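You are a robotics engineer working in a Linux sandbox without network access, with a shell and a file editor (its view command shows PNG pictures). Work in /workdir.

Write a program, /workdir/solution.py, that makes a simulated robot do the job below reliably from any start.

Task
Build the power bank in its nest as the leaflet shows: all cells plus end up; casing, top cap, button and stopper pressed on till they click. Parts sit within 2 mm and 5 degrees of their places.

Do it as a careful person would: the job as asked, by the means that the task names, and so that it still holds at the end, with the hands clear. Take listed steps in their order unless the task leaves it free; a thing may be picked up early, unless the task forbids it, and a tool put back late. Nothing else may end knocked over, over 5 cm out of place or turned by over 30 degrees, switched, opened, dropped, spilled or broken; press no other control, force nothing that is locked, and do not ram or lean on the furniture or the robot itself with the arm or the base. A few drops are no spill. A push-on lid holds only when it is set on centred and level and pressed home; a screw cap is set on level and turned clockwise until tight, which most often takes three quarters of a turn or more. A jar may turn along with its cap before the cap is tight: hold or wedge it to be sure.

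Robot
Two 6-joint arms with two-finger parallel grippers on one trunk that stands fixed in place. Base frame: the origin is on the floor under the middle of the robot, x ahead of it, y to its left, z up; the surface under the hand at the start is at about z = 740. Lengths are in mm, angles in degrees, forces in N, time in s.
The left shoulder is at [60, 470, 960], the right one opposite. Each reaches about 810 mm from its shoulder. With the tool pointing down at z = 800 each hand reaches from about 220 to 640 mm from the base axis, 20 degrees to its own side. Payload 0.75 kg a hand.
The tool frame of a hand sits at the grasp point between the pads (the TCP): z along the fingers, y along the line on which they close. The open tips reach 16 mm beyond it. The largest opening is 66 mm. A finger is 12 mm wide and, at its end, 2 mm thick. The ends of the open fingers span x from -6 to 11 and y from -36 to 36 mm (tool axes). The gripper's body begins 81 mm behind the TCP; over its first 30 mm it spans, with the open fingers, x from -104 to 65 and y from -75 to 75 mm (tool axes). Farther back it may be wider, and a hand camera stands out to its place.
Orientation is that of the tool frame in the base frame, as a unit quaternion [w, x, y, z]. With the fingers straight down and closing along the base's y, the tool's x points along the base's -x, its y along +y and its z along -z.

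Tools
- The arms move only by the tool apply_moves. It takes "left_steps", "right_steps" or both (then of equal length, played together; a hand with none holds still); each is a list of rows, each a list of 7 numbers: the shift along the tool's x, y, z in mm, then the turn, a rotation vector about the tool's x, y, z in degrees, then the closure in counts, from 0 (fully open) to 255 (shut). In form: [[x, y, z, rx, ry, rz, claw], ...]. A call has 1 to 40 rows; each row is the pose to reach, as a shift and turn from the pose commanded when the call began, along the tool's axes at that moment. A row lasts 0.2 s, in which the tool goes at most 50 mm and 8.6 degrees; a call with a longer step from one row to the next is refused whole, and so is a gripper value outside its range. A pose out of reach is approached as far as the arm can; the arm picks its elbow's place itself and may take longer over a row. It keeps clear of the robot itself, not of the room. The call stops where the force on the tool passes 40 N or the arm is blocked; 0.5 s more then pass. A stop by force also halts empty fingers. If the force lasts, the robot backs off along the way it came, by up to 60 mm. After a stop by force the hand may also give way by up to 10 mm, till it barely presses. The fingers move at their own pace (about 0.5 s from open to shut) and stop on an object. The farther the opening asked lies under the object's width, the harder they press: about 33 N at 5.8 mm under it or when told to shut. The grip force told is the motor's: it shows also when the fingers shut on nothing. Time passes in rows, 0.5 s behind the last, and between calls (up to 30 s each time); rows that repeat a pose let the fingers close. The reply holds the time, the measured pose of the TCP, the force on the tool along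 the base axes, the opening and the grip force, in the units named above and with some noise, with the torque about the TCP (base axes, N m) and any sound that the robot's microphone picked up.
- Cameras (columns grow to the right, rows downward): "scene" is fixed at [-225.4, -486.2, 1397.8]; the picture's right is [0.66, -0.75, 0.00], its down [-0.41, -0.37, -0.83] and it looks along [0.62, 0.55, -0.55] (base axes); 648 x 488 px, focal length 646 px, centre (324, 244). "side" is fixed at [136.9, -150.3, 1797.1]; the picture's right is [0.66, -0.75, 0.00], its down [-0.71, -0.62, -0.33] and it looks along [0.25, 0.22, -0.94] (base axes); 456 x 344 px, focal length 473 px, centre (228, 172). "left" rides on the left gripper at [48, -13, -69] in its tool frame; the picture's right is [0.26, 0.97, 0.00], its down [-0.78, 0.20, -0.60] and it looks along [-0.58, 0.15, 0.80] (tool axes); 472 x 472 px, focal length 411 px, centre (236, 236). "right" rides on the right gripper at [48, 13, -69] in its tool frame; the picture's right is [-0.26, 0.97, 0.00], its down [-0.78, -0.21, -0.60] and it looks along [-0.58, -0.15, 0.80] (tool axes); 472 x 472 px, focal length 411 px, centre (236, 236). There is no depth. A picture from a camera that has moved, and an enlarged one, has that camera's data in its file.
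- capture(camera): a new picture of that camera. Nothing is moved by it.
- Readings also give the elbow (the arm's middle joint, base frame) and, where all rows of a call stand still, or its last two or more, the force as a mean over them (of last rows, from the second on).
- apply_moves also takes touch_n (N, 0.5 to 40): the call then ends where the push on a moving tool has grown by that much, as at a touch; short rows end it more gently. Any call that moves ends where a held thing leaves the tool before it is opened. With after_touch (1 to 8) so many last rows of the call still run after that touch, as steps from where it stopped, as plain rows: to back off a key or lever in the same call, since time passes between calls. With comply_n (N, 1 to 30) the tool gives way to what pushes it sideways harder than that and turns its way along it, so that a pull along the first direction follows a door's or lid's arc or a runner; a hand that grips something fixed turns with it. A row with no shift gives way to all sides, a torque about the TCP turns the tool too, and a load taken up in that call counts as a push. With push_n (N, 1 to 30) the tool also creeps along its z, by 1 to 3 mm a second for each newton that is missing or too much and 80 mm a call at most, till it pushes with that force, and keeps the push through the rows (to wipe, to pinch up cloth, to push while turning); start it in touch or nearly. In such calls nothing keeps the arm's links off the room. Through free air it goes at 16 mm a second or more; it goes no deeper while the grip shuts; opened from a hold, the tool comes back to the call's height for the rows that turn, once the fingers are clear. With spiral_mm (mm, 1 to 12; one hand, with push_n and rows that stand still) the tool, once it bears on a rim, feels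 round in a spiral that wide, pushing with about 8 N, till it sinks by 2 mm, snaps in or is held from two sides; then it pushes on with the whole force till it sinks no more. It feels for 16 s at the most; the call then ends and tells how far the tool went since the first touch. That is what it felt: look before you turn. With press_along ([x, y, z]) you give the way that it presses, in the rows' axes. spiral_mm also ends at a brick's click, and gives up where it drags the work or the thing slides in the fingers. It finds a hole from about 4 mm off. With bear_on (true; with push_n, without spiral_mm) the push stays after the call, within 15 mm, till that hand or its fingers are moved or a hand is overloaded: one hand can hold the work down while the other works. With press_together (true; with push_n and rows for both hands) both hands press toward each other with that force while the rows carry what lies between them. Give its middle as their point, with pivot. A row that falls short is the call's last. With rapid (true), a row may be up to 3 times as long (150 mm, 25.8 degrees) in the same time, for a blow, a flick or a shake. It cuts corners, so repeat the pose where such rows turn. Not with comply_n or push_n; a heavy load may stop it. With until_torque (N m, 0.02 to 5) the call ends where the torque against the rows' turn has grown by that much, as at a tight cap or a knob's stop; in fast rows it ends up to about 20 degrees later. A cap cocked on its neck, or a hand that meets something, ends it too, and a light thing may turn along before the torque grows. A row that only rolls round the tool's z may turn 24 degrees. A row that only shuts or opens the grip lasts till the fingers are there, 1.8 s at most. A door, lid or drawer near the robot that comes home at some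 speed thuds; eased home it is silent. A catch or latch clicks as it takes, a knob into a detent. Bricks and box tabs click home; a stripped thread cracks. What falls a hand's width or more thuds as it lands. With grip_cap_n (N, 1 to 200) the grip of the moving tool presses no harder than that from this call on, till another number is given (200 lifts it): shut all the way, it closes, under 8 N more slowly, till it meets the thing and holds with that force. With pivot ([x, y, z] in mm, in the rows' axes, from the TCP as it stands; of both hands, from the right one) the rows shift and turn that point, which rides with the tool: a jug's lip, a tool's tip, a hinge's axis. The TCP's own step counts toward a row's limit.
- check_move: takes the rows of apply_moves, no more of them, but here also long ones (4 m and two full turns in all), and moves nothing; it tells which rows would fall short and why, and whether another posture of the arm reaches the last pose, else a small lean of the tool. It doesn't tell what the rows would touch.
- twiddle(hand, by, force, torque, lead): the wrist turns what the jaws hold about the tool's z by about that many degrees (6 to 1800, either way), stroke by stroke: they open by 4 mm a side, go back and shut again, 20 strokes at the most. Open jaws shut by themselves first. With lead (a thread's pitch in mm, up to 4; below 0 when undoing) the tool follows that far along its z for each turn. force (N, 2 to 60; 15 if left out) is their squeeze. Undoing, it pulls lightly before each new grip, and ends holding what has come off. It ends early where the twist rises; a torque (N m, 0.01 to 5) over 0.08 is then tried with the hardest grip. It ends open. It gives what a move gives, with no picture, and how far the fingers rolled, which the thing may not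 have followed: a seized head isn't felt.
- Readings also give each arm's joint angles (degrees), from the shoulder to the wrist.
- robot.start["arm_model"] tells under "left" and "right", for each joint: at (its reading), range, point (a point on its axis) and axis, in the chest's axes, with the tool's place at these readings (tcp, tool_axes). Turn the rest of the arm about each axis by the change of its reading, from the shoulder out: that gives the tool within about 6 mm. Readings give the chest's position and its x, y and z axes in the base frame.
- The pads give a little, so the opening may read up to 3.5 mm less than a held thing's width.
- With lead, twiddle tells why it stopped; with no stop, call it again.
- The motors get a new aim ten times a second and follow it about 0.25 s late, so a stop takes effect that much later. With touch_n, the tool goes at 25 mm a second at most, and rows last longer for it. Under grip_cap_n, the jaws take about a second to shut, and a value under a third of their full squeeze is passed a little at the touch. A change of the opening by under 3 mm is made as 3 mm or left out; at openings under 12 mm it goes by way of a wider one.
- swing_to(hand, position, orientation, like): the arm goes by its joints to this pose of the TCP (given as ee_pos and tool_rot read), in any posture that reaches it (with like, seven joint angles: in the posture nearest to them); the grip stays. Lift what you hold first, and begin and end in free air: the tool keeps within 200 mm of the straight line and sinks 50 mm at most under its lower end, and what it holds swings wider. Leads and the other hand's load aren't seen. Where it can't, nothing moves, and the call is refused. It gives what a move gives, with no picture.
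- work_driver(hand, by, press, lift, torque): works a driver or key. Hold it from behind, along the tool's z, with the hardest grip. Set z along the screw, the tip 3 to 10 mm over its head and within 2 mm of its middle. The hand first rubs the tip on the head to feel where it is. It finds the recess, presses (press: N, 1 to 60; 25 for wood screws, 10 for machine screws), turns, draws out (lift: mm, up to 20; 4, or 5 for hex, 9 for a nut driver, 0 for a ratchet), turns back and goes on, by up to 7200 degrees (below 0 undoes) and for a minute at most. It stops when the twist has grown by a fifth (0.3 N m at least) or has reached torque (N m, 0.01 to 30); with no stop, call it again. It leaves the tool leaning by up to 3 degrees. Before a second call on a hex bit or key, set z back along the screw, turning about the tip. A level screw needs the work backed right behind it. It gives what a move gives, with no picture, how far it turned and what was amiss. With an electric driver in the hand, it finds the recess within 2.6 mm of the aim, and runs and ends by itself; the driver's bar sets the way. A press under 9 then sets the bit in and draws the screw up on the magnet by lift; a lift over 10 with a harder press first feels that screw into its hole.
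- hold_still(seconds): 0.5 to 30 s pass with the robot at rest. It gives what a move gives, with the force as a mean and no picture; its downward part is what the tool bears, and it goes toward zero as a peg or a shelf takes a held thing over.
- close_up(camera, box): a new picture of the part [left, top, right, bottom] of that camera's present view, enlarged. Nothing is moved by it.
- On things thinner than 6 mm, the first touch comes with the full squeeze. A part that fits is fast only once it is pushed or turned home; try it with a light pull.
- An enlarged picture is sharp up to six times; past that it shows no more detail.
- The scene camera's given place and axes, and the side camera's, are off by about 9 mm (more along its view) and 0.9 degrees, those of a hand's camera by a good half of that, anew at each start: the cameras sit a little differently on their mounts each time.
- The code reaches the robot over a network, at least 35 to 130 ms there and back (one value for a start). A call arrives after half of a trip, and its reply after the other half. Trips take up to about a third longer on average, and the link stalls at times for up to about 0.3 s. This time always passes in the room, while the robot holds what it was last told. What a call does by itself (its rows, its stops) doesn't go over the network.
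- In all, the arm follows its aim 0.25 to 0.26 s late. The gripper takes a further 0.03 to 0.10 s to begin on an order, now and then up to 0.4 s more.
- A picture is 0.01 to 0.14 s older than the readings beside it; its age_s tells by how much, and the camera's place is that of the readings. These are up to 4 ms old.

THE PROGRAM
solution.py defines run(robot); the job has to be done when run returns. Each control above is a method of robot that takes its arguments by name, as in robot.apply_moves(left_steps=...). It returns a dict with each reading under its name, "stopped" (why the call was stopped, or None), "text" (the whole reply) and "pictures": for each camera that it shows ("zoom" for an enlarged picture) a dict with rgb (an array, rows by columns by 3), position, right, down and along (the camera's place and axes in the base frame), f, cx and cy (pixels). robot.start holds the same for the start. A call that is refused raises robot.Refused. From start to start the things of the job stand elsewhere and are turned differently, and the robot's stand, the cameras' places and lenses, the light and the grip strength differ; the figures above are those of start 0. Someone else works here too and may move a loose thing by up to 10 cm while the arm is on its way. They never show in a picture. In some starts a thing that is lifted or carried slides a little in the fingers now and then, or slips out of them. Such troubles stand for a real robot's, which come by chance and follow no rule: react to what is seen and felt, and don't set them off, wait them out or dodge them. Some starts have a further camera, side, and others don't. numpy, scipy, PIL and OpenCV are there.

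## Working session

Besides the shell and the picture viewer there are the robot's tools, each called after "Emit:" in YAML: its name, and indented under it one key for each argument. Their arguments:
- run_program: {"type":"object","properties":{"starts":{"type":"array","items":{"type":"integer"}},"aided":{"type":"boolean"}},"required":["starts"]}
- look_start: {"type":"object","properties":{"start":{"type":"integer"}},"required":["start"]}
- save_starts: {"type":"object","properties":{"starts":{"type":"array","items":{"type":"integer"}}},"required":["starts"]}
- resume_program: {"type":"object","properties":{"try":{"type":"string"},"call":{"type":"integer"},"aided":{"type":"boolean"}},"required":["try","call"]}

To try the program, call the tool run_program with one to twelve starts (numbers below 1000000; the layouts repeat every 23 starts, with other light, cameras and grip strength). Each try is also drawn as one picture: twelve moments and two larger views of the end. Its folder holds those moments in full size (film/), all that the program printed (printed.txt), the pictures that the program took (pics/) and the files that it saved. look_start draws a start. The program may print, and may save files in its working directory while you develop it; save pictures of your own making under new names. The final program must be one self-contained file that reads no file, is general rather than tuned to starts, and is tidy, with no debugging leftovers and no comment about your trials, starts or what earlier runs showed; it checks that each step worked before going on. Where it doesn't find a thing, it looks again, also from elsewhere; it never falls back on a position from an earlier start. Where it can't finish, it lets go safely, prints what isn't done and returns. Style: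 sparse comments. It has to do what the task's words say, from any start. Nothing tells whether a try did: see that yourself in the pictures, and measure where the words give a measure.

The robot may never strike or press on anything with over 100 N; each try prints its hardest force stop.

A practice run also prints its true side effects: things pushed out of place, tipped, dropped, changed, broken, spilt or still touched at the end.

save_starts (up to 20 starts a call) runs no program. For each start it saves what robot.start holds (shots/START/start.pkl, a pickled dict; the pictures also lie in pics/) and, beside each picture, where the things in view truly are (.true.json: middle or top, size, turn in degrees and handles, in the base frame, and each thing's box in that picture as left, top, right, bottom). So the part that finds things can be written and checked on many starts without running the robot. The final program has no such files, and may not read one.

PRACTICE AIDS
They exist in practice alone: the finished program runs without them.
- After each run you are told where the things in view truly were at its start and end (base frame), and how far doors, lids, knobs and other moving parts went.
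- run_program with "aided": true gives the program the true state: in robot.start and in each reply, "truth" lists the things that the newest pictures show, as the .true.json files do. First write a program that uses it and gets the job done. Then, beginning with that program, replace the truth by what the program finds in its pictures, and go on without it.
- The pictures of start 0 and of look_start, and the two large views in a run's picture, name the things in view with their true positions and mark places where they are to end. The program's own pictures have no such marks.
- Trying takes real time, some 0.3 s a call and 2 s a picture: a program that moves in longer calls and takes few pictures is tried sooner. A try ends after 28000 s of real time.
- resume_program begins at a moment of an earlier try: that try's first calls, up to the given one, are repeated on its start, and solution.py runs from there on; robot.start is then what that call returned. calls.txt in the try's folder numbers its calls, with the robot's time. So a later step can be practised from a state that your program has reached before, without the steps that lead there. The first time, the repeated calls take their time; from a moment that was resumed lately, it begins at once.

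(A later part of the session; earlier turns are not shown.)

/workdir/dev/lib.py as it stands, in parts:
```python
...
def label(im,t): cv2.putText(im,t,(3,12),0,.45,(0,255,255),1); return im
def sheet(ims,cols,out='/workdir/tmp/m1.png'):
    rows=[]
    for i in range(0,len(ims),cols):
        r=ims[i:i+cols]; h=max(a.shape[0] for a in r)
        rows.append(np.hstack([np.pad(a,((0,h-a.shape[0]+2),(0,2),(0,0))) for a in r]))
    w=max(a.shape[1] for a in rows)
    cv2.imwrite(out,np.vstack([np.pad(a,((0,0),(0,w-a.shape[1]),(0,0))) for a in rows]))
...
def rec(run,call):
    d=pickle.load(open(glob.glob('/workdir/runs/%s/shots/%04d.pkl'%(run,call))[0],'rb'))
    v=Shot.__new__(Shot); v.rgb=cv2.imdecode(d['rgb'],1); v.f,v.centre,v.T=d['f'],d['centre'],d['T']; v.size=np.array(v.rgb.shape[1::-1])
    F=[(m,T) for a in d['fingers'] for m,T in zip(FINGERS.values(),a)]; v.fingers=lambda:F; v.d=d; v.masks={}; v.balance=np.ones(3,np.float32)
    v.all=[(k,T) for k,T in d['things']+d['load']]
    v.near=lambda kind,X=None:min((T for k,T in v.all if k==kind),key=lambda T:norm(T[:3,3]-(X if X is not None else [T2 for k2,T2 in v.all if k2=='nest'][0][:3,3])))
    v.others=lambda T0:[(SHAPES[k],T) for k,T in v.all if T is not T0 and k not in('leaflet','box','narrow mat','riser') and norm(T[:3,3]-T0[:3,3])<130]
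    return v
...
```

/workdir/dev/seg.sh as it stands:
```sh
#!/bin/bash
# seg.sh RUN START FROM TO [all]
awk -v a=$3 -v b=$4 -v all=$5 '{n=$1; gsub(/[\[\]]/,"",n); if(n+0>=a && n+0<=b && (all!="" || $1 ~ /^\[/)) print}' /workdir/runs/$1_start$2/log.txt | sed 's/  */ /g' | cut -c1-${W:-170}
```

```bash
cd /workdir; cat src/h_find.py
```

```text
# ---------------------------------------------------------------- finding things

HUES = {'red': (-12, 10, 0.5), 'orange': (12, 32, 0.55), 'yellow': (35, 58, 0.5), 'green': (105, 162, 0.4),
        'blue': (213, 240, 0.42), 'purple': (255, 305, 0.3)}
TABLE_TONE = np.array([102.0, 127, 142])
NEST_PAINT = {'black': 'base', 'grey': 'base', 'green': 'green', 'yellow': 'yellow'}


class Shot(View):
    """A hand camera's picture, whose pose follows the arm's calibration."""

    def __init__(self, picture, arm):
        super().__init__(picture)
        self.arm, self.q, self.width, self.masks = arm, arm.q, arm.width, {}
        self.place()
        some = self.soft[::4, ::4]
        h, s, v = cv2.split(cv2.cvtColor(some / 255, cv2.COLOR_RGB2HSV))
        table = (h > 180) & (h < 225) & (s > 0.18) & (s < 0.5) & (v > 0.3)
        if table.sum() > 300:
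            arm.balance = TABLE_TONE / np.median(some[table], 0)
        self.balance = arm.balance.astype(np.float32)

    def place(self):
        self.T = self.arm.tool(self.q) @ self.arm.lens()

    def fingers(self):
        return [(mesh, self.arm.tool(self.q) @ pose((0, side * self.width / 2, 0))) for side, mesh in FINGERS.items()]

    def mask(self, colour):
        if not self.masks:
            rgb = self.soft * self.balance
            h, s, v = cv2.split(cv2.cvtColor(rgb / 255, cv2.COLOR_RGB2HSV))
            found = {name: ((h - lo) % 360 < hi - lo) & (s > least) & (v > 0.12) for name, (lo, hi, least) in HUES.items()}
            logs = np.log((rgb + 2) / (TABLE_TONE + 2).astype(np.float32))
            light, warmth = logs[..., 1], logs[..., 0] - logs[..., 2]
            found['black'] = (light < -0.45) & (((s < 0.25) & (warmth > 0.15)) | (light < -1.3))
            found['grey'] = (light > -0.6) & (light < 0.3) & (s < 0.2) & (warmth > 0.2) & (warmth + 0.3 * light < 0.46)
            found['bright'] = (light > 0) & (s < 0.2) & (warmth > 0.2)
            found['dark'] = (light < -0.5) & (s < 0.45)
            found['not table'] = (np.abs(warmth) > 0.2) | (light < -0.9)
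            self.masks = {name: np.packbits(mask, 1) for name, mask in found.items()}
        return np.unpackbits(self.masks[colour], 1, self.size[0])

    def cover(self, bodies, paint=None, margin=2):
        """Where in the picture the bodies, or their faces of one paint, should show."""
        image = np.zeros(self.size[::-1], np.uint8)
        for mesh, T in bodies:
            tri = apply(inv(self.T) @ T, mesh.tri)
            front = (np.sum(np.cross(tri[:, 1], tri[:, 2]) * tri[:, 0], 1) < 0) & (tri[:, :, 2].min(1) > 3)
            corners = np.rint(self.pixels(tri) - 0.5).astype(np.int32)
            for k in np.argsort(mesh.tri[:, :, 2].mean(1)):
                if front[k]:
                    cv2.fillConvexPoly(image, corners[k], int(paint in (None, list(PAINT)[mesh.paint[k]])))
        return cv2.dilate(image, np.ones((2 * margin + 1,) * 2, np.uint8))

    def clear(self):
        """The pixels that look down at the table past the fingers."""
        u = np.stack(np.meshgrid(*(np.linspace(0, n, 30) for n in self.size)), -1)
        steep = cv2.resize((unit(self.rays(u)) @ -self.T[2, :3]).astype(np.float32), tuple(self.size)) > 0.45
        return steep.astype(np.uint8) * (1 - self.cover(self.fingers(), margin=8))


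def nest_guesses(shot):
    """Poses of the nest that would explain a green or yellow stripe in the picture."""
    for colour, end in (('green', 1), ('yellow', -1)):
        for contour in cv2.findContours(shot.mask(colour), cv2.RETR_EXTERNAL, cv2.CHAIN_APPROX_NONE)[0]:
            if len(contour) < 30:
                continue
            (x, y), sides, turn = cv2.minAreaRect(shot.on_plane(contour[:, 0] + 0.5, TABLE + 6)[:, :2].astype(np.float32))
            if 33 < max(sides) < 56 and 4 < min(sides) < 12.5:
                R = about(2, (turn + 90 * (sides[1] > sides[0])) % 180 - 180)
                yield pose((x, y, TABLE + 10) - R @ (30 * end, -25.9, 0), R)


ALONE = np.eye(4)


def sight_nest(shot, nest=None):
    """The best fit of the nest in one shot, or None."""
    tries = [(T, spread((4, 4, 10), 2.5)) for T in nest_guesses(shot)
             if (norm(gap(T, nest.T)[:2]) < 70 if nest else 300 < T[0, 3] < 750 and abs(T[1, 3]) < 450)]
    if nest:
        tries.append((nest.T, view_doubt(shot, nest.T[:3, 3]) + spread(1, 0.3)))
    fits = [Fit([shot], [(SHAPES['nest'], ALONE)], T, cov, rounds=5) for T, cov in tries]
    return max((fit for fit in fits if fit.score > 0.42 and fit.points > 120), key=lambda fit: fit.score, default=None)


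def levelled(T, z):
    return pose((*T[:2, 3], z), about(2, np.degrees(np.arctan2(T[1, 0], T[0, 0]))))


GRID, ORIGIN, EXTENT = 2.0, np.array([180.0, -640.0]), (370, 650)
GRID_POINTS = ORIGIN + GRID * np.stack(np.indices(EXTENT), -1)


def cell_of(X):
    """Row and column of points in the maps of the table."""
    at = np.clip(np.rint((X[..., :2] - ORIGIN) / GRID).astype(int), 0, np.array(EXTENT) - 1)
    return at[..., 0], at[..., 1]


class Evidence:
    """Maps of how much of a colour the shots show at some height over the table."""

    def __init__(self, shots, nest, furniture=(), built=()):
        self.shots, self.nest, self.furniture, self.built, self.colour = shots, nest, furniture, built, None

    def at(self, colour, z):
        if colour != self.colour:
            self.colour, self.layers, self.maps = colour, [], {}
            for shot in self.shots:
                valid, mask = shot.clear, shot.mask(colour)
                if colour == 'grey':
                    mask = mask | shot.mask('bright') * (1 - shot.cover([thing.body() for thing in self.furniture], margin=3))
                if colour in NEST_PAINT:
                    valid = valid * (1 - shot.cover([self.nest.body()], NEST_PAINT[colour]))
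                valid = valid * (1 - shot.cover([t.body() for t in self.built if KINDS[t.kind].colour == colour], margin=4))
                self.layers.append(np.dstack([mask * valid, valid]) * np.uint8(255))
        z = 2 * round(z / 2)
        if z not in self.maps:
            plane = np.array([[0, GRID, ORIGIN[0]], [GRID, 0, ORIGIN[1]], [0, 0, z], [0, 0, 1]])
            total = np.zeros(EXTENT + (2,), np.float32)
            for shot, layer in zip(self.shots, self.layers):
                K = np.array([[shot.f, 0, shot.centre[0] - 0.5], [0, shot.f, shot.centre[1] - 0.5], [0, 0, 1]])
                total += cv2.warpPerspective(layer, K @ (inv(shot.T) @ plane)[:3], EXTENT[::-1],
                                             flags=cv2.WARP_INVERSE_MAP | cv2.INTER_LINEAR)
            self.maps[z] = total[..., 0] / (total[..., 1] + 40), total[..., 1] / 255
        return self.maps[z]

    def search(self, colour, slices, yaws, allowed, most, least, ring=0.5, holes=1):
        """Peaks (score, x, y, yaw) of how well level slices (z, outline) lie in the colour, with little of it round them."""
        rows, columns = np.nonzero(allowed & (self.at(colour, slices[0][0])[0] > least))
        if not len(rows):
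            return []
        half = int(max(norm(points).max() for _, points in slices) / GRID) + 6
        window = np.s_[max(rows.min() - half - 8, 0):rows.max() + half + 8,
                       max(columns.min() - half - 8, 0):columns.max() + half + 8]
        maps = [cv2.morphologyEx(self.at(colour, z)[0][window], cv2.MORPH_CLOSE, np.ones((holes, holes))) for z, _ in slices]
        scores = []
        for yaw in yaws:
            each = []
            for shown, (_, points) in zip(maps, slices):
                inner = np.zeros((2 * half + 1,) * 2, np.uint8)
                corners = (points @ about(2, yaw)[:2, :2].T)[:, ::-1] / GRID + half
                cv2.fillConvexPoly(inner, np.rint(corners * 16).astype(np.int32), 1, shift=4)
                outer = cv2.dilate(inner, np.ones((7, 7), np.uint8)) - inner
                inner = cv2.erode(inner, np.ones((3, 3), np.uint8)) if inner.sum() > 60 else inner
                kernel = (inner / inner.sum() - ring * outer / outer.sum()).astype(np.float32)
                each.append(cv2.filter2D(shown, -1, kernel))
            scores.append(0.5 * (np.min(each, 0) + np.mean(each, 0)))
        best, which = np.max(scores, 0) * allowed[window], np.argmax(scores, 0)
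        peaks = []
        for _ in range(most):
            i, j = np.unravel_index(np.argmax(best), best.shape)
            if best[i, j] < least:
                break
            peaks.append((best[i, j], *(ORIGIN + GRID * np.array([i + window[0].start, j + window[1].start])), yaws[which[i, j]]))
            cv2.circle(best, (int(j), int(i)), max(half - 6, 12) * 2 // 3, 0, -1)
        return peaks


def region(x0, x1, y0, y1):
    allowed = np.zeros(EXTENT, bool)
    (i0, i1), (j0, j1) = cell_of(np.array([[x0, y0], [x1, y1]]))
    allowed[i0:i1, j0:j1] = True
    return allowed


def find_furniture(evidence):
    """The mats on either side of the nest, and the leaflet and the box behind it."""
    x, y = evidence.nest.T[:2, 3]
    things = []
    for kind, z, length, width, area in (
            ('cell mat', 6, 205, 290, (-140, 40, -340, -140)), ('narrow mat', 6, 150, 290, (-140, 40, 130, 360)),
            ('leaflet', 0, 420, 20, (110, 200, -110, 110)), ('box', 0, 150, 20, (150, 270, -480, -280))):
        slices = [(TABLE + z, outline(length, width, 0)[:, :2])]
        for _, px, py, yaw in evidence.search('not table', slices, np.arange(-114, -65, 1.5),
                                              region(*np.add(area, (x, x, y, y))), 1, 0.3, ring=0.8):
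            things.append(Thing(kind, pose((px, py, TABLE), about(2, yaw))))
    return things


def height_map(bodies, floor=TABLE):
    heights = np.full(EXTENT, floor, np.float32)
    for mesh, T in bodies:
        X = apply(T, mesh.skin)
        np.maximum.at(heights, cell_of(X), X[:, 2].astype(np.float32))
    return heights


def resting(mesh, R, x, y, ground):
    """The pose with rotation R, the middle over (x, y) and the lowest point on the ground."""
    middle = R @ (mesh.lo + mesh.hi) / 2
    return pose((x - middle[0], y - middle[1], ground - (mesh.tri @ R[2]).min()), R)


def apart(kind, A, B):
    """The angle between two rotations of a part, twins counted as the same."""
    if KINDS[kind].is_round:
        return angle(A[:, 2], B[:, 2])
    return min(norm(rotvec(A @ twin @ B.T)) for twin in KINDS[kind].twins)


def best_shots(shots, mesh, T, most):
    """The shots that show most of a body, and that from near."""
    X = apply(T, mesh.skin[::len(mesh.skin) // 40])
    worth = []
    for shot in shots:
        Xc = apply(inv(shot.T), X)
        u = shot.pixels(Xc)
        shown = shot.inside(u, 2) & (Xc[:, 2] > 20)
        share = shot.clear[u[shown, 1].astype(int), u[shown, 0].astype(int)].sum() / len(X)
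        worth.append(share ** 2 / Xc[:, 2].mean() if share > 0.25 else 0)
    return [shots[k] for k in np.argsort(worth)[::-1][:most] if worth[k] > 0]


def fit_part(shots, mesh, T, cov, others=(), **options):
    """A fit about the body's middle, so that doubt about its turn does not move it."""
    M = centred(mesh)
    fit = Fit(shots, [(mesh, inv(M))], T @ M, cov, others, **options)
    fit.T = fit.T @ inv(M)
    return fit


def slices_of(mesh, rest, floor):
    """Level outlines of a resting part: its top face, or two cuts through a tall one."""
    X = apply(resting(mesh, rest, 500, 0, floor), mesh.skin)
    heights = height_map([(mesh, resting(mesh, rest, 500, 0, floor))], 0)
    tall = X[:, 2].max() - floor
    cuts = [(floor + tall * k, tall / 8) for k in (0.3, 0.85)] if tall > 35 else [(np.median(heights[heights > 0]), 99)]
    return [(z, cv2.convexHull((X[np.abs(X[:, 2] - z) < reach, :2] - (500, 0)).astype(np.float32))[:, 0]) for z, reach in cuts]


def find_parts(evidence, kinds, allowed, ground, raised=0):
    """Candidates (worth, thing) for the kinds of part, lying so much raised over the ground."""
    hiding = [thing.body() for thing in [*evidence.furniture, *evidence.built] if thing.kind in ('nest', 'cell mat', *KINDS)]
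    level, found = np.median(ground[allowed]) + (6 if raised else 2), []
    for name in sorted(kinds, key=lambda name: KINDS[name].colour):
        kind, mesh = KINDS[name], SHAPES[name]
        is_long = mesh.hi[0] > 45
        looks = [(rest, likely, kind.colour, slices_of(mesh, rest, level + raised)) for rest, likely in kind.rests]
        if name == 'casing':
            # Standing on the bare table it mirrors that, and only its mouth shows.
            looks.append((UPRIGHT, 1.0, 'dark', [(level + 80, outline(108, 26, 0)[:, :2])]))
        for rest, likely, colour, slices in looks:
            yaws = np.arange(0, 360 if 0.1 < abs(rest[2, 2]) < 0.9 else 180, 30 if max(mesh.hi) < 20 else 7.5)
            if apart(name, rest, about(2, 90) @ rest) < 1:
                yaws = [0]
            for match, x, y, yaw in evidence.search(colour, slices, yaws, allowed, kind.count + 5, 0.3,
                                                    holes=7 if is_long and name != 'casing' else 1):
                R, turn = about(2, yaw) @ rest, (1, 1, 3) if name == 'casing' and rest is UPRIGHT else (7, 3, 3)
                cov = spread((4, 2.5, 3), turn, about(2, yaw)) if is_long else spread(2.5, 7)
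                for R in [R, HALF_TURN @ R][:1 + (apart(name, R, HALF_TURN @ R) > 179 and name != 'cell')]:
                    floor = np.median(ground[cell_of(apply(resting(mesh, R, x, y, 0), mesh.skin[::50]))])
                    T = resting(mesh, R, x, y, floor + max(raised, 1))
                    fit = fit_part(best_shots(evidence.shots, mesh, T, 4), mesh, T, cov, hiding, count=120, rounds=5)
                    found.append((likely * fit.score * match, Thing(name, fit.T)))
    return found


def choose_parts(candidates, wanted, present=()):
    """The best candidates that do not take up the same room, as many of each kind as wanted."""
    chosen = []
    for worth, thing in sorted(candidates, key=lambda pair: -pair[0]):
        if worth > 0.13 and sum(t.kind == thing.kind for t in chosen) < wanted[thing.kind] and not any(
                KINDS[t.kind].colour == KINDS[thing.kind].colour and overlapping(t, thing) for t in [*chosen, *present]):
            chosen.append(thing)
    return chosen


def overlapping(a, b):
    for one, other in ((a, b), (b, a)):
        X = apply(inv(other.T) @ one.T, one.mesh.skin[::20])
        if np.all((X > other.mesh.lo - (0, 0, 4)) & (X < other.mesh.hi + (0, 0, 4)), 1).mean() > 0.2:
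            return True
    return False


def work_area(evidence):
    """Where the parts of this job can lie: on the table, off the leaflet and the next station."""
    x, y = evidence.nest.T[:2, 3]
    other, seen = evidence.at('not table', TABLE)
    table = cv2.morphologyEx(((other < 0.2) & (seen > 0.5)).astype(np.uint8), cv2.MORPH_OPEN, np.ones((5, 5)))
    table *= region(x - 300, x + 400, y - 485, y + 520)
    rows, columns = (np.flatnonzero(table.sum(axis) > 40) for axis in (1, 0))
    (x0, y0), (x1, y1) = ORIGIN + GRID * np.array([[rows[0], columns[0]], [rows[-1], columns[-1]]])
    behind = height_map([thing.body() for thing in evidence.furniture if thing.kind in ('leaflet', 'box')]) > TABLE + 20
    return region(x0 + 8, x1, y0, y1 - 8) & ~behind


def shows(shot, bodies, X):
    """Which of the points X no body or finger hides in a shot."""
    u, Xc = shot.project(X), apply(inv(shot.T), X)
    return shot.inside(u, 3) & (Xc[:, 2] > 10) & (cast(shot, [*bodies, *shot.fingers()], u)[0] > Xc[:, 2] - 1.5)


def brightness(shot, X):
    return tone(shot.sample(shot.project(X)).mean(-1))


def plus_sign(shots, cell, others):
    """Above 0 if the cell's ends look as its pose says (a nub at plus, a plain disc at minus), below if swapped."""
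    votes = 0.0
    for shot, (T, sign) in itertools.product(shots, ((cell.T, 1), (cell.turned(OVER), -1))):
        rings = apply(T, [circle(d, 64.8, n=16) for d in np.arange(5, 11.3, 0.7)])
        facing = unit(shot.T[:3, 3] - rings[0, 0]) @ T[:3, 2]
        shown = shows(shot, others, rings.reshape(-1, 3)).reshape(-1, 16).all(0)
        if facing > 0.35 and shown.sum() >= 6:
            tones = brightness(shot, rings[:, shown])
            relief = np.median(np.ptp(np.diff(tones, axis=0), axis=0))
            glare = np.median(tones) > tone(235)
            votes += sign * min(facing / 0.6, 1) * shown.mean() * np.clip(2 * np.log(relief / 0.029 + 1e-3), 0 if glare else -1, 2)
    return votes


def label_ink(shot, T):
    """How much print a casing at T shows where the large line of its label belongs."""
    x, z = np.meshgrid(np.arange(-36, 36, 0.5), np.arange(-22, 22, 0.5))
    X = apply(T, np.stack([x, np.full(x.shape, -14.2), 41 + z], -1))
    if unit(shot.T[:3, 3] - X[0, 0]) @ T[:3, 1] > -0.2:
        return 0.0
    tones = brightness(shot, X).astype(np.float32)
    ink = np.abs(cv2.GaussianBlur(tones, (0, 0), 1) - cv2.GaussianBlur(tones, (0, 0), 8))
    return ink[(np.abs(x) < 24) & (np.abs(z - 6) < 4.5)].mean() / np.median(ink[np.abs(z) > 15])


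def outline_match(shot, thing, T, others, alike):
    """How well the thing at T covers just its colour in an enlarged shot; alike marks other things of that colour."""
    u = np.stack(np.meshgrid(*(np.linspace(1, n - 2, 70) for n in shot.size)), -1).reshape(-1, 2)
    at = tuple(u.astype(int).T[::-1])
    own = cast(shot, [(thing.mesh, T), *others, *shot.fingers()], u)[1] == 0
    colour, counts = shot.mask(KINDS[thing.kind].colour)[at] > 0, alike[at] == 0
    return (own & colour & counts).sum() / max(((own | colour) & counts).sum(), 1)
```

```bash
cd /workdir; cat src/d_vision.py; sed -n 1,106p src/a_head.py
```

```text
# ---------------------------------------------------------------- fitting shapes to pictures

class View:
    """A picture with its camera's pose T (axes: right, down, along)."""

    def __init__(self, picture):
        self.rgb = np.asarray(picture['rgb'])[..., :3]
        self.f, self.centre = picture['f'], np.array([picture['cx'], picture['cy']], float)
        axes = np.c_[picture['right'], picture['down'], picture['along']]
        self.T = pose(picture['position'], Rotation.from_matrix(axes).as_matrix())
        self.size = np.array(self.rgb.shape[1::-1])

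    @property
    @functools.lru_cache(6)
    def soft(self):
        return cv2.GaussianBlur(self.rgb.astype(np.float32), (0, 0), 0.7)

    def pixels(self, Xc):
        return self.centre + self.f * Xc[..., :2] / np.maximum(Xc[..., 2:], 1e-3)

    def project(self, X):
        return self.pixels(apply(inv(self.T), X))

    def rays(self, u):
        d = (np.asarray(u, float) - self.centre) / self.f
        return np.concatenate([d, np.ones(d.shape[:-1] + (1,))], -1)

    def on_plane(self, u, z):
        d = self.rays(u) @ self.T[:3, :3].T
        return self.T[:3, 3] + d * ((z - self.T[2, 3]) / np.minimum(d[..., 2], -1e-3))[..., None]

    def inside(self, u, margin=0):
        return np.all((u >= margin) & (u <= self.size - margin), -1)

    def sample(self, u):
        u = (u - 0.5).astype(np.float32)
        return cv2.remap(self.soft, u[..., 0], u[..., 1], cv2.INTER_LINEAR, borderMode=cv2.BORDER_REPLICATE)


def cast(view, bodies, u):
    """For each pixel the depth, body number and colour of the first (mesh, pose) hit."""
    depth, owner, colour = np.full(len(u), np.inf), np.full(len(u), -1), np.zeros((len(u), 3))
    rays, x, y = view.rays(u), u[:, 0].astype(np.float32), u[:, 1].astype(np.float32)
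    for number, (mesh, T) in enumerate(bodies):
        M = inv(view.T) @ T
        corners = apply(M, list(itertools.product(*zip(mesh.lo, mesh.hi))))
        if corners[:, 2].max() < 5:
            continue
        near = np.arange(len(u))
        if corners[:, 2].min() > 5:
            box = view.pixels(corners)
            near = np.flatnonzero(np.all((u >= box.min(0)) & (u <= box.max(0)), 1))
            if not len(near):
                continue
        tri, normal = apply(M, mesh.tri), mesh.normal @ M[:3, :3].T
        offset = np.sum(normal * tri[:, 0], 1)
        front = np.flatnonzero((offset < 0) & (tri[:, :, 2].max(1) > 5))
        tri = tri[front]
        px = view.pixels(tri).astype(np.float32)
        lo, hi = px.min(1), px.max(1)
        cut = tri[:, :, 2].min(1) < 5
        lo[cut], hi[cut] = -1e6, 1e6
        xs, ys = x[near, None], y[near, None]
        p, t = np.nonzero((xs >= lo[:, 0]) & (xs <= hi[:, 0]) & (ys >= lo[:, 1]) & (ys <= hi[:, 1]))
        p = near[p]
        walls = np.cross(tri, np.roll(tri, -1, 1))
        hit = np.all(np.einsum('nkj,nj->nk', walls[t], rays[p]) <= 0, 1)
        p, t = p[hit], front[t[hit]]
        z = offset[t] / np.minimum(np.sum(normal[t] * rays[p], 1), -1e-9)
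        order = np.argsort(-z)
        order = order[z[order] < depth[p[order]]]
        p, t = p[order], t[order]
        depth[p], owner[p] = z[order], number
        colour[p] = TONES[mesh.paint[t]] * (0.55 + 0.45 * np.clip(mesh.normal[t] @ T[2, :3], -0.3, 1))[:, None]
    return depth, owner, colour


def tone(colour):
    return np.log(np.asarray(colour) + 10.0)


def visible_edges(view, bodies, others, count):
    """About count points on the edges of the bodies that should show.

    Gives the points, their pixels, the normals there, the steps in tone across them and their bodies' numbers.
    """
    pieces = []
    for mesh, T in bodies:
        eye = apply(inv(T), view.T[:3, 3])
        facing = (np.sum(mesh.normal * (eye - mesh.tri[:, 0]), 1) > 0)[mesh.beside]
        pieces.append(apply(T, mesh.ends[np.where(mesh.sharp, facing.any(1), facing.sum(1) == 1)]))
    ends, body = np.concatenate(pieces), np.repeat(np.arange(len(bodies)), [len(piece) for piece in pieces])
    cam = apply(inv(view.T), ends)
    length = norm(np.diff(view.pixels(cam), axis=1)[:, 0])
    length = np.where(cam[:, :, 2].min(1) > 10, np.minimum(length, 1000), 0)
    total = np.cumsum(length)
    pitch = np.clip(total[-1] / count / 2, 2.5, 14)
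    s = np.arange(pitch / 2, total[-1], pitch)
    index = np.searchsorted(total, s)
    t = ((total[index] - s) / length[index])[:, None]
    a, b = cam[index, 0], cam[index, 1]
    Xc = a + t * (b - a)
    u = view.pixels(Xc)
    along = unit(view.pixels(b) - view.pixels(a))
    seen = view.inside(u, 4)
    Xc, u, n = Xc[seen], u[seen], along[seen, ::-1] * (1, -1)
    hits = cast(view, bodies + others, np.r_[u - 1.2 * n, u + 1.2 * n])
    depth, owner, colour = (h.reshape(2, len(u), *h.shape[1:]) for h in hits)
    slack = 1.0 + 6 * Xc[:, 2] / view.f
    own = (owner >= 0) & (owner < len(bodies)) & (np.abs(depth - Xc[:, 2]) < slack)
    keep = own.any(0) & (depth > Xc[:, 2] - slack).all(0)
    # What lies beyond an outline may be the table or something white.
    steps = np.stack([np.diff(tone(np.where(owner[..., None] < 0, PAINT[ground], colour)), axis=0)[0]
                      for ground in ('table', 'white')], 1)
    keep &= norm(steps).max(1) > 0.22
    return apply(view.T, Xc[keep]), u[keep], n[keep], steps[keep], body[index][seen][keep]


def hue(step):
    return step - step.mean(-1, keepdims=True)


def likeness(change, steps, noise, least=0.0):
    size, expected = norm(change)[..., None], norm(steps)[:, None]
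    cos = (change @ np.swapaxes(unit(steps), 1, 2)) / (size + 1e-6)
    strength = np.clip(size / np.clip(0.6 * expected, 3 * noise, 10 * noise), 0, 1) * (size > noise) * (expected > least)
    return (np.clip((cos - 0.45) / 0.4, 0, 1) * strength).max(-1)


def edge_candidates(view, u, n, steps, reach, most=4):
    """Offsets along n at which the picture shows a step like the expected one, and how well it does."""
    t = np.arange(-reach - 2, reach + 3)
    line = u[:, None] + t[None, :, None] * n[:, None]
    side = (n[:, ::-1] * (1.5, -1.5))[:, None]
    c = (view.sample(line) + view.sample(line + side) + view.sample(line - side)) / 3
    slope = norm(c[:, 2:] - c[:, :-2])
    left, mid, right = slope[:, :-2], slope[:, 1:-1], slope[:, 2:]
    logs = tone(c)
    change = logs[:, 4:] - logs[:, :-4]
    score = np.maximum(likeness(change, steps, 0.07), likeness(hue(change), hue(steps), 0.05, 0.17))
    score *= (mid >= left) & (mid > right) & (mid > 2.0) & view.inside(line[:, 2:-2], 2)
    offset = t[2:-2] + 0.5 * (left - right) / np.minimum(left - 2 * mid + right, -1e-6)
    best = np.argsort(-score * (1 - 0.3 * (t[2:-2] / reach) ** 2), 1)[:, :most]
    score = np.take_along_axis(score, best, 1)
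    return np.where(score > 0, np.take_along_axis(offset, best, 1), 0), score


def edge_jacobian(view, X, n, origin):
    Xc = apply(inv(view.T), X)
    g = np.c_[n, -np.sum(n * Xc[:, :2], 1) / Xc[:, 2]] * (view.f / Xc[:, 2:]) @ view.T[:3, :3].T
    return np.c_[g, np.cross(X - origin, g) * np.pi / 180]


def match_edges(J, offset, score, d, prior, past, sigmas, weight):
    """Improves the nudges d till edges meet their candidates; also tells how well each does, and the information gained."""
    for sigma in sigmas:
        r = offset - (d @ J.T)[..., None]
        w = score * np.exp(-0.5 * (r / sigma) ** 2)
        found = w.max(-1)
        w *= weight * min(1, 1 / sigma) / (w.sum(-1, keepdims=True) + 0.25)
        H = J.T @ (w.sum(-1)[..., None] * J)
        d = d + np.linalg.solve(H + prior, ((w * r).sum(-1) @ J - (past + d) @ prior)[..., None])[..., 0]
    return d, found, H


SCATTER = np.random.default_rng(0).normal(size=(800, 6))


class Fit:
    """The pose T at which a rigid group of (mesh, pose in the group) best matches the views.

    cov is the covariance of the guess; others are (mesh, pose) that may hide the group.
    score is the share of expected edge points found, info what the pictures alone tell about T.
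    """

    def __init__(self, views, group, guess, cov, others=(), count=300, rounds=4):
        self.T, self.score, self.points, self.info = guess, 0.0, 0, np.zeros((6, 6))
        prior, search = np.linalg.inv(cov), cov
        for _ in range(rounds):
            bodies = [(mesh, self.T @ local) for mesh, local in group]
            rows = []
            for view in views:
                X, u, n, steps, _ = visible_edges(view, bodies, [*others, *view.fingers()], count)
                if len(X):
                    J = edge_jacobian(view, X, n, self.T[:3, 3])
                    sigma = np.percentile(np.sqrt(np.sum(J @ search * J, 1)), 90)
                    reach = int(np.clip(2.5 * sigma + 2, 4, 45))
                    rows.append((J, *edge_candidates(view, u, n, steps, reach), np.full(len(J), reach)))
            if sum(len(r[0]) for r in rows) < 12:
                self.score, self.points = 0.0, 0
                return
            J, offset, score, reach = (np.concatenate(x) for x in zip(*rows))
            step = self.settle(J, offset, score, reach.max(), search, prior, gap(self.T, guess))
            self.T = nudged(self.T, step)
            motion = np.abs(J @ step).max()
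            if motion < 1.0:
                break
            search = np.linalg.inv(prior + J.T @ J / len(J) / min(0.4 * motion + 0.7, 6) ** 2)

    def settle(self, J, offset, score, reach, search, prior, past):
        # Edges of a rare direction, such as a long part's ends, get as much say as all the others.
        leverage = np.sum(J @ np.linalg.inv(J.T @ J + np.linalg.inv(search) * len(J) / 4) * J, 1)
        say = leverage / leverage.sum() / 2 + 0.5 / len(J)
        d = np.zeros((1, 6))
        width = max(reach / 6, 1.2)
        if reach > 5:
            some = np.unique(np.searchsorted(np.cumsum(say), (np.arange(160) + 0.5) / 160))
            t = np.arange(-reach - 1, reach + 2)
            root = np.linalg.cholesky(search).T
            for sigma, scale, kept in ((width, 1.2, 20), (max(width / 2, 1.0), 0.4, 8)):
                table = (score[some, None] * np.exp(-0.5 * ((t[:, None] - offset[some, None]) / sigma) ** 2)).max(-1)
                table[:, [0, -1]] = 0
                tries = np.r_[d, np.resize(d, SCATTER.shape) + SCATTER @ root * scale]
                at = np.clip(np.rint(tries @ J[some].T).astype(int) + reach + 1, 0, len(t) - 1)
                d = tries[np.argsort(-table[np.arange(len(table)), at].sum(1))[:kept]]
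            d = np.r_[d, np.zeros((1, 6))]
        sigmas = np.r_[np.geomspace(max(0.7 * width, 1.3), 0.7, 4 if reach <= 5 else 7), 0.6, 0.6]
        d, found, H = match_edges(J, offset, score, d, prior, past, sigmas, 0.5)
        best = np.argmax(found @ say * min(len(J), 80) - 0.5 * np.sum((past + d) @ prior * (past + d), 1))
        self.score, self.points, self.info = found[best] @ say, len(J), H[best]
        return d[best]

"""Builds the power bank in its nest with two arms, guided by the hand cameras.

Lengths are in mm, angles in degrees unless named otherwise; poses are 4x4 matrices.
"""
import collections
import contextlib
import functools
import itertools

import cv2
import numpy as np
from scipy.spatial.transform import Rotation

cv2.setNumThreads(1)

TABLE = 740.0
EX, EY, EZ = np.eye(3)
DOWN = np.diag([-1.0, 1.0, -1.0])


class Trouble(Exception):
    """A step that did not work out."""


class Lost(Trouble):
    """A thing is not where it was thought to be."""


# ---------------------------------------------------------------- geometry

def norm(v):
    return np.linalg.norm(v, axis=-1)


def unit(v):
    v = np.asarray(v, float)
    return v / np.maximum(norm(v), 1e-12)[..., None]


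def rot(v):
    return Rotation.from_rotvec(np.array(v, float), degrees=True).as_matrix()


def rotvec(R):
    return Rotation.from_matrix(R).as_rotvec(degrees=True)


def about(axis, degrees):
    a = np.radians(degrees)
    i, j = (axis + 1) % 3, (axis + 2) % 3
    R = np.zeros(np.shape(a) + (3, 3))
    R[..., axis, axis] = 1
    R[..., i, i] = R[..., j, j] = np.cos(a)
    R[..., j, i], R[..., i, j] = np.sin(a), -np.sin(a)
    return R


def angle(a, b):
    return np.degrees(np.arccos(np.clip(np.sum(unit(a) * unit(b), -1), -1, 1)))


def turn_onto(a, b):
    """The smallest rotation that takes direction a to direction b."""
    axis = np.cross(a, b)
    if norm(axis) < 1e-9:
        axis = np.cross(a, EX if abs(unit(a)[0]) < 0.9 else EY)
    return rot(unit(axis) * angle(a, b))


def pose(p=(0, 0, 0), R=np.eye(3)):
    p, R = np.asarray(p, float), np.asarray(R, float)
    T = np.zeros(np.broadcast_shapes(p.shape[:-1], R.shape[:-2]) + (4, 4))
    T[..., :3, :3], T[..., :3, 3], T[..., 3, 3] = R, p, 1
    return T


def inv(T):
    Rt = np.swapaxes(T[..., :3, :3], -1, -2)
    return pose(-(Rt @ T[..., :3, 3:])[..., 0], Rt)


def apply(T, X):
    return np.asarray(X, float) @ np.swapaxes(T[..., :3, :3], -1, -2) + (T[:3, 3] if T.ndim == 2 else T[..., None, :3, 3])


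def shifted(T, d):
    return pose(T[..., :3, 3] + np.asarray(d, float), T[..., :3, :3])


def nudged(T, d):
    """T shifted by d[:3] and turned about its own origin by d[3:], both in base axes."""
    return pose(T[:3, 3] + d[:3], rot(d[3:]) @ T[:3, :3])


def gap(A, B):
    """The nudge that takes B to A."""
    return np.r_[A[:3, 3] - B[:3, 3], rotvec(A[:3, :3] @ B[:3, :3].T)]


def spread(shift, turn, axes=np.eye(3)):
    """Covariance of a nudge from its standard deviations along the given axes."""
    C = np.zeros((6, 6))
    C[:3, :3] = axes @ np.diag(np.square(shift) * np.ones(3)) @ axes.T
    C[3:, 3:] = axes @ np.diag(np.square(turn) * np.ones(3)) @ axes.T
    return C
```

```bash
cd /workdir; cat > dev/sv.py <<'E'
import sys; sys.path.insert(0,'/workdir/dev')
from lib import *
ims=[]
for a in sys.argv[1:]:
    run,c=a.split(':')
    have=sorted(int(os.path.basename(f)[:4]) for f in glob.glob('/workdir/runs/%s/shots/*.pkl'%run))
    for k in [h for h in have if h<=int(c)][-2:]:
        v=rec(run,k); im=np.ascontiguousarray(v.rgb[...,::-1]); im=cv2.resize(im,(300,300))
        ims.append(label(im,'%s %d'%(run[-7:],k)))
sheet(ims,4)
E
OMP_NUM_THREADS=1 timeout 100 python3 dev/sv.py 037_start84:56 037_start85:55 037_start86:50 037_start86:54 037_start86:77 037_start87:84 037_start72:721 037_start87:143; W=200 dev/seg.sh 037 87 53 145 | grep -v STOCK | head -30;  W=200 dev/seg.sh 037 72 700 750 | grep -v STOCK | head -30; W=200 dev/seg.sh 037 89 795 816 all| grep -v STOCK | head -30
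```

```text
[53] EXAMINED button [550.6 -57.8 745.6] yaw -0.1 tilt 0.0 TRUE [551, -60, 746] yaw 120 tilt 0
[55] EXAMINED casing [625.1 295.9 757.6] yaw 148.7 tilt 88.2 TRUE [625, 295, 759] yaw -31 tilt 88
[55] PICK button right cost 7.3 ASIDE [ 372. -244. 746.] at [-1. 0. 6.9] z [-0.5 0. -0.87] 26.8 26.8
[58] locate button s0.69 n74 moved [ 0.8 -0.5 -0.3 -1. -2. 0. ] [551.2 -58.3 745.3] yaw -120.1 tilt 2.2 TRUE [551, -60, 746] yaw 120 tilt 0
[60] TROUBLE Lost('the button is not where it was') in ['pick', 'lose']
[84] TROUBLE Lost('the button is not where it was') in ['examine', 'examine_small', 'lose']
[108] EXAMINED button [ 612.4 -116.1 745.7] yaw -132.2 tilt 90.7 TRUE [610, -114, 747] yaw 48 tilt 90
[108] PICK button right cost 15.0 ASIDE [ 366. -242. 752.] at [-0.2 0. 8.4] z [-0.79 0. -0.61] 36.8 26.8
[112] locate button s0.75 n76 moved [ 0.8 -0. 0.2 1. 1.1 0.8] [ 613.1 -116.2 746. ] yaw -41.4 tilt 89.3 TRUE [610, -114, 747] yaw 48 tilt 90
[119] TROUBLE Lost('the button is not where it was') in ['pick', 'grasp', 'lose']
[143] EXAMINED button [ 619.7 -117. 744.2] yaw -82.5 tilt 42.2 TRUE [619, -116, 747] yaw 174 tilt 90
[143] PICK bottom cap left cost 4.3 last at [12. 0. 7.5] z [-0.5 0. -0.87] 39.0 39.0
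[701] locate stopper s0.85 n104 moved [ 0.6 -0. -0.6 -0.1 0.6 -0.1] [ 306. -291.9 745.4] yaw 78.1 tilt 0.6 TRUE [313, -289, 746] yaw 78 tilt 0
[706] GRIPPED 8.4 32.7 want 10.1
[708] locate stopper s0.62 n99 moved [ 0.2 0.7 -1.1 0.7 -0.3 -0.2] [ 305.7 -291.2 770.9] yaw 77.6 tilt 0.9 TRUE [313, -288, 772] yaw 78 tilt 1
[708] PUT stopper
[711] locate stopper s0.69 n94 moved [-0.1 -0.2 -0.3 0.3 -0.2 0.1] [311.9 12.7 769.2] yaw -89.9 tilt 0.4 TRUE [316, 15, 769] yaw -90 tilt 0
[721] TROUBLE Lost('the stopper is not where it was') in ['examine', 'examine_small', 'lose']
[725] AUDIT 14 []
[749] EXAMINED stopper [362.4 100.8 745.7] yaw 90.5 tilt 90.5 TRUE [366, 105, 745] yaw -89 tilt 90
[749] PICK stopper left cost 10.6 ASIDE [349. 275. 751.] at [-0. -2. 8.6] z [-0. -1. -0.] 31.1 31.1
[795] stack 1 s0.64 n166 guide [0.4 0.2 0.3] [ 0. 0.6 -0. ] r [ 0.1 0.3 -0.1 0. 0.4 0. ]
 796 t1192 r n1 [536.1, -59.2, 882.6] F [-0.4, 0.1, 0.5] w 0.0 21.2 {'grip_cap_n': 200}
 797 t1194 r n5 [536.1, -59.8, 867.9] F [1.2, 0.9, 2.7] w 0.0 21.5 
[797] DIP
 798 t1195 r n2 [535.9, -59.6, 866.8] F [-0.8, -0.3, 1.3] w 0.0 21.0 
 799 t1196 r n4 [534.7, -60.7, 862.4] F [2.8, 2.6, 6.3] w 0.0 21.1 
 800 t1198 r n4 [535.3, -60.7, 861.5] F [5.2, 5.5, 18.0] w 0.0 21.2 EXTRA heard: snap
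 801 t1199 r n4 [535.5, -60.4, 861.9] F [-2.1, -1.9, 4.8] w 0.0 21.8 
[801] PRESSED button True
 802 t1201 r n6 [529.2, -72.3, 900.3] F [7.4, 6.9, 0.1] w 0.0 21.4 
[802] BUILT button 14 sim 1201 real 1737 cpu 165 mem 257
[802] PICK stopper right cost 6.0 last at [0. 1.4 7.2] z [ 0. 0.71 -0.71] 31.1 31.1
 803 t1210 r n40 [355.5, -158.7, 830.9] F [5.2, 2.3, -2.7] w 66.1 0.0 
 804 t1211 r n3 [353.7, -159.4, 811.2] F [0.5, 0.1, 2.1] w 66.1 0.1 
 805 t1212 r n0 [353.9, -159.3, 811.1] F [-2.5, -1.4, 0.3] w 66.1 0.1 
[806] locate stopper s0.78 n110 moved [ 0.5 0.5 0. -1.9 -0.9 -0.2] [371.1 -99.1 745.7] yaw 33.4 tilt 2.1 TRUE [369, -99, 746] yaw -146 tilt 0
 807 t1214 r n6 [375.5, -116.7, 775.1] F [-4.2, -2.9, 1.6] w 66.1 0.0 
 809 t1215 r n1 [375.6, -116.5, 775.1] F [-2.2, -1.5, -0.4] w 31.1 0.0 
 810 t1217 r n5 [367.4, -103.0, 758.6] F [-3.7, -3.3, 2.2] w 31.1 0.0 
 811 t1218 r n1 [366.1, -103.8, 757.5] F [-1.1, -1.6, 0.6] w 31.1 0.1 
 812 t1219 r n1 [366.0, -103.8, 757.5] F [-1.2, -1.0, -1.3] w 0.0 23.8 {'grip_cap_n': 200}
 813 t1220 r n1 [366.1, -103.8, 757.6] F [-0.7, 0.0, -1.2] w 31.1 0.1 
 814 t1222 r n6 [383.2, -126.4, 786.0] F [-1.0, 0.3, -3.2] w 31.1 0.0 
[814] TROUBLE Lost('the stopper is not where it was') in ['pick', 'grasp', 'lose']
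 815 t1226 l n15 [460.6, 31.7, 899.0] F [-5.4, 4.6, 0.8] w 66.1 0.0 
```

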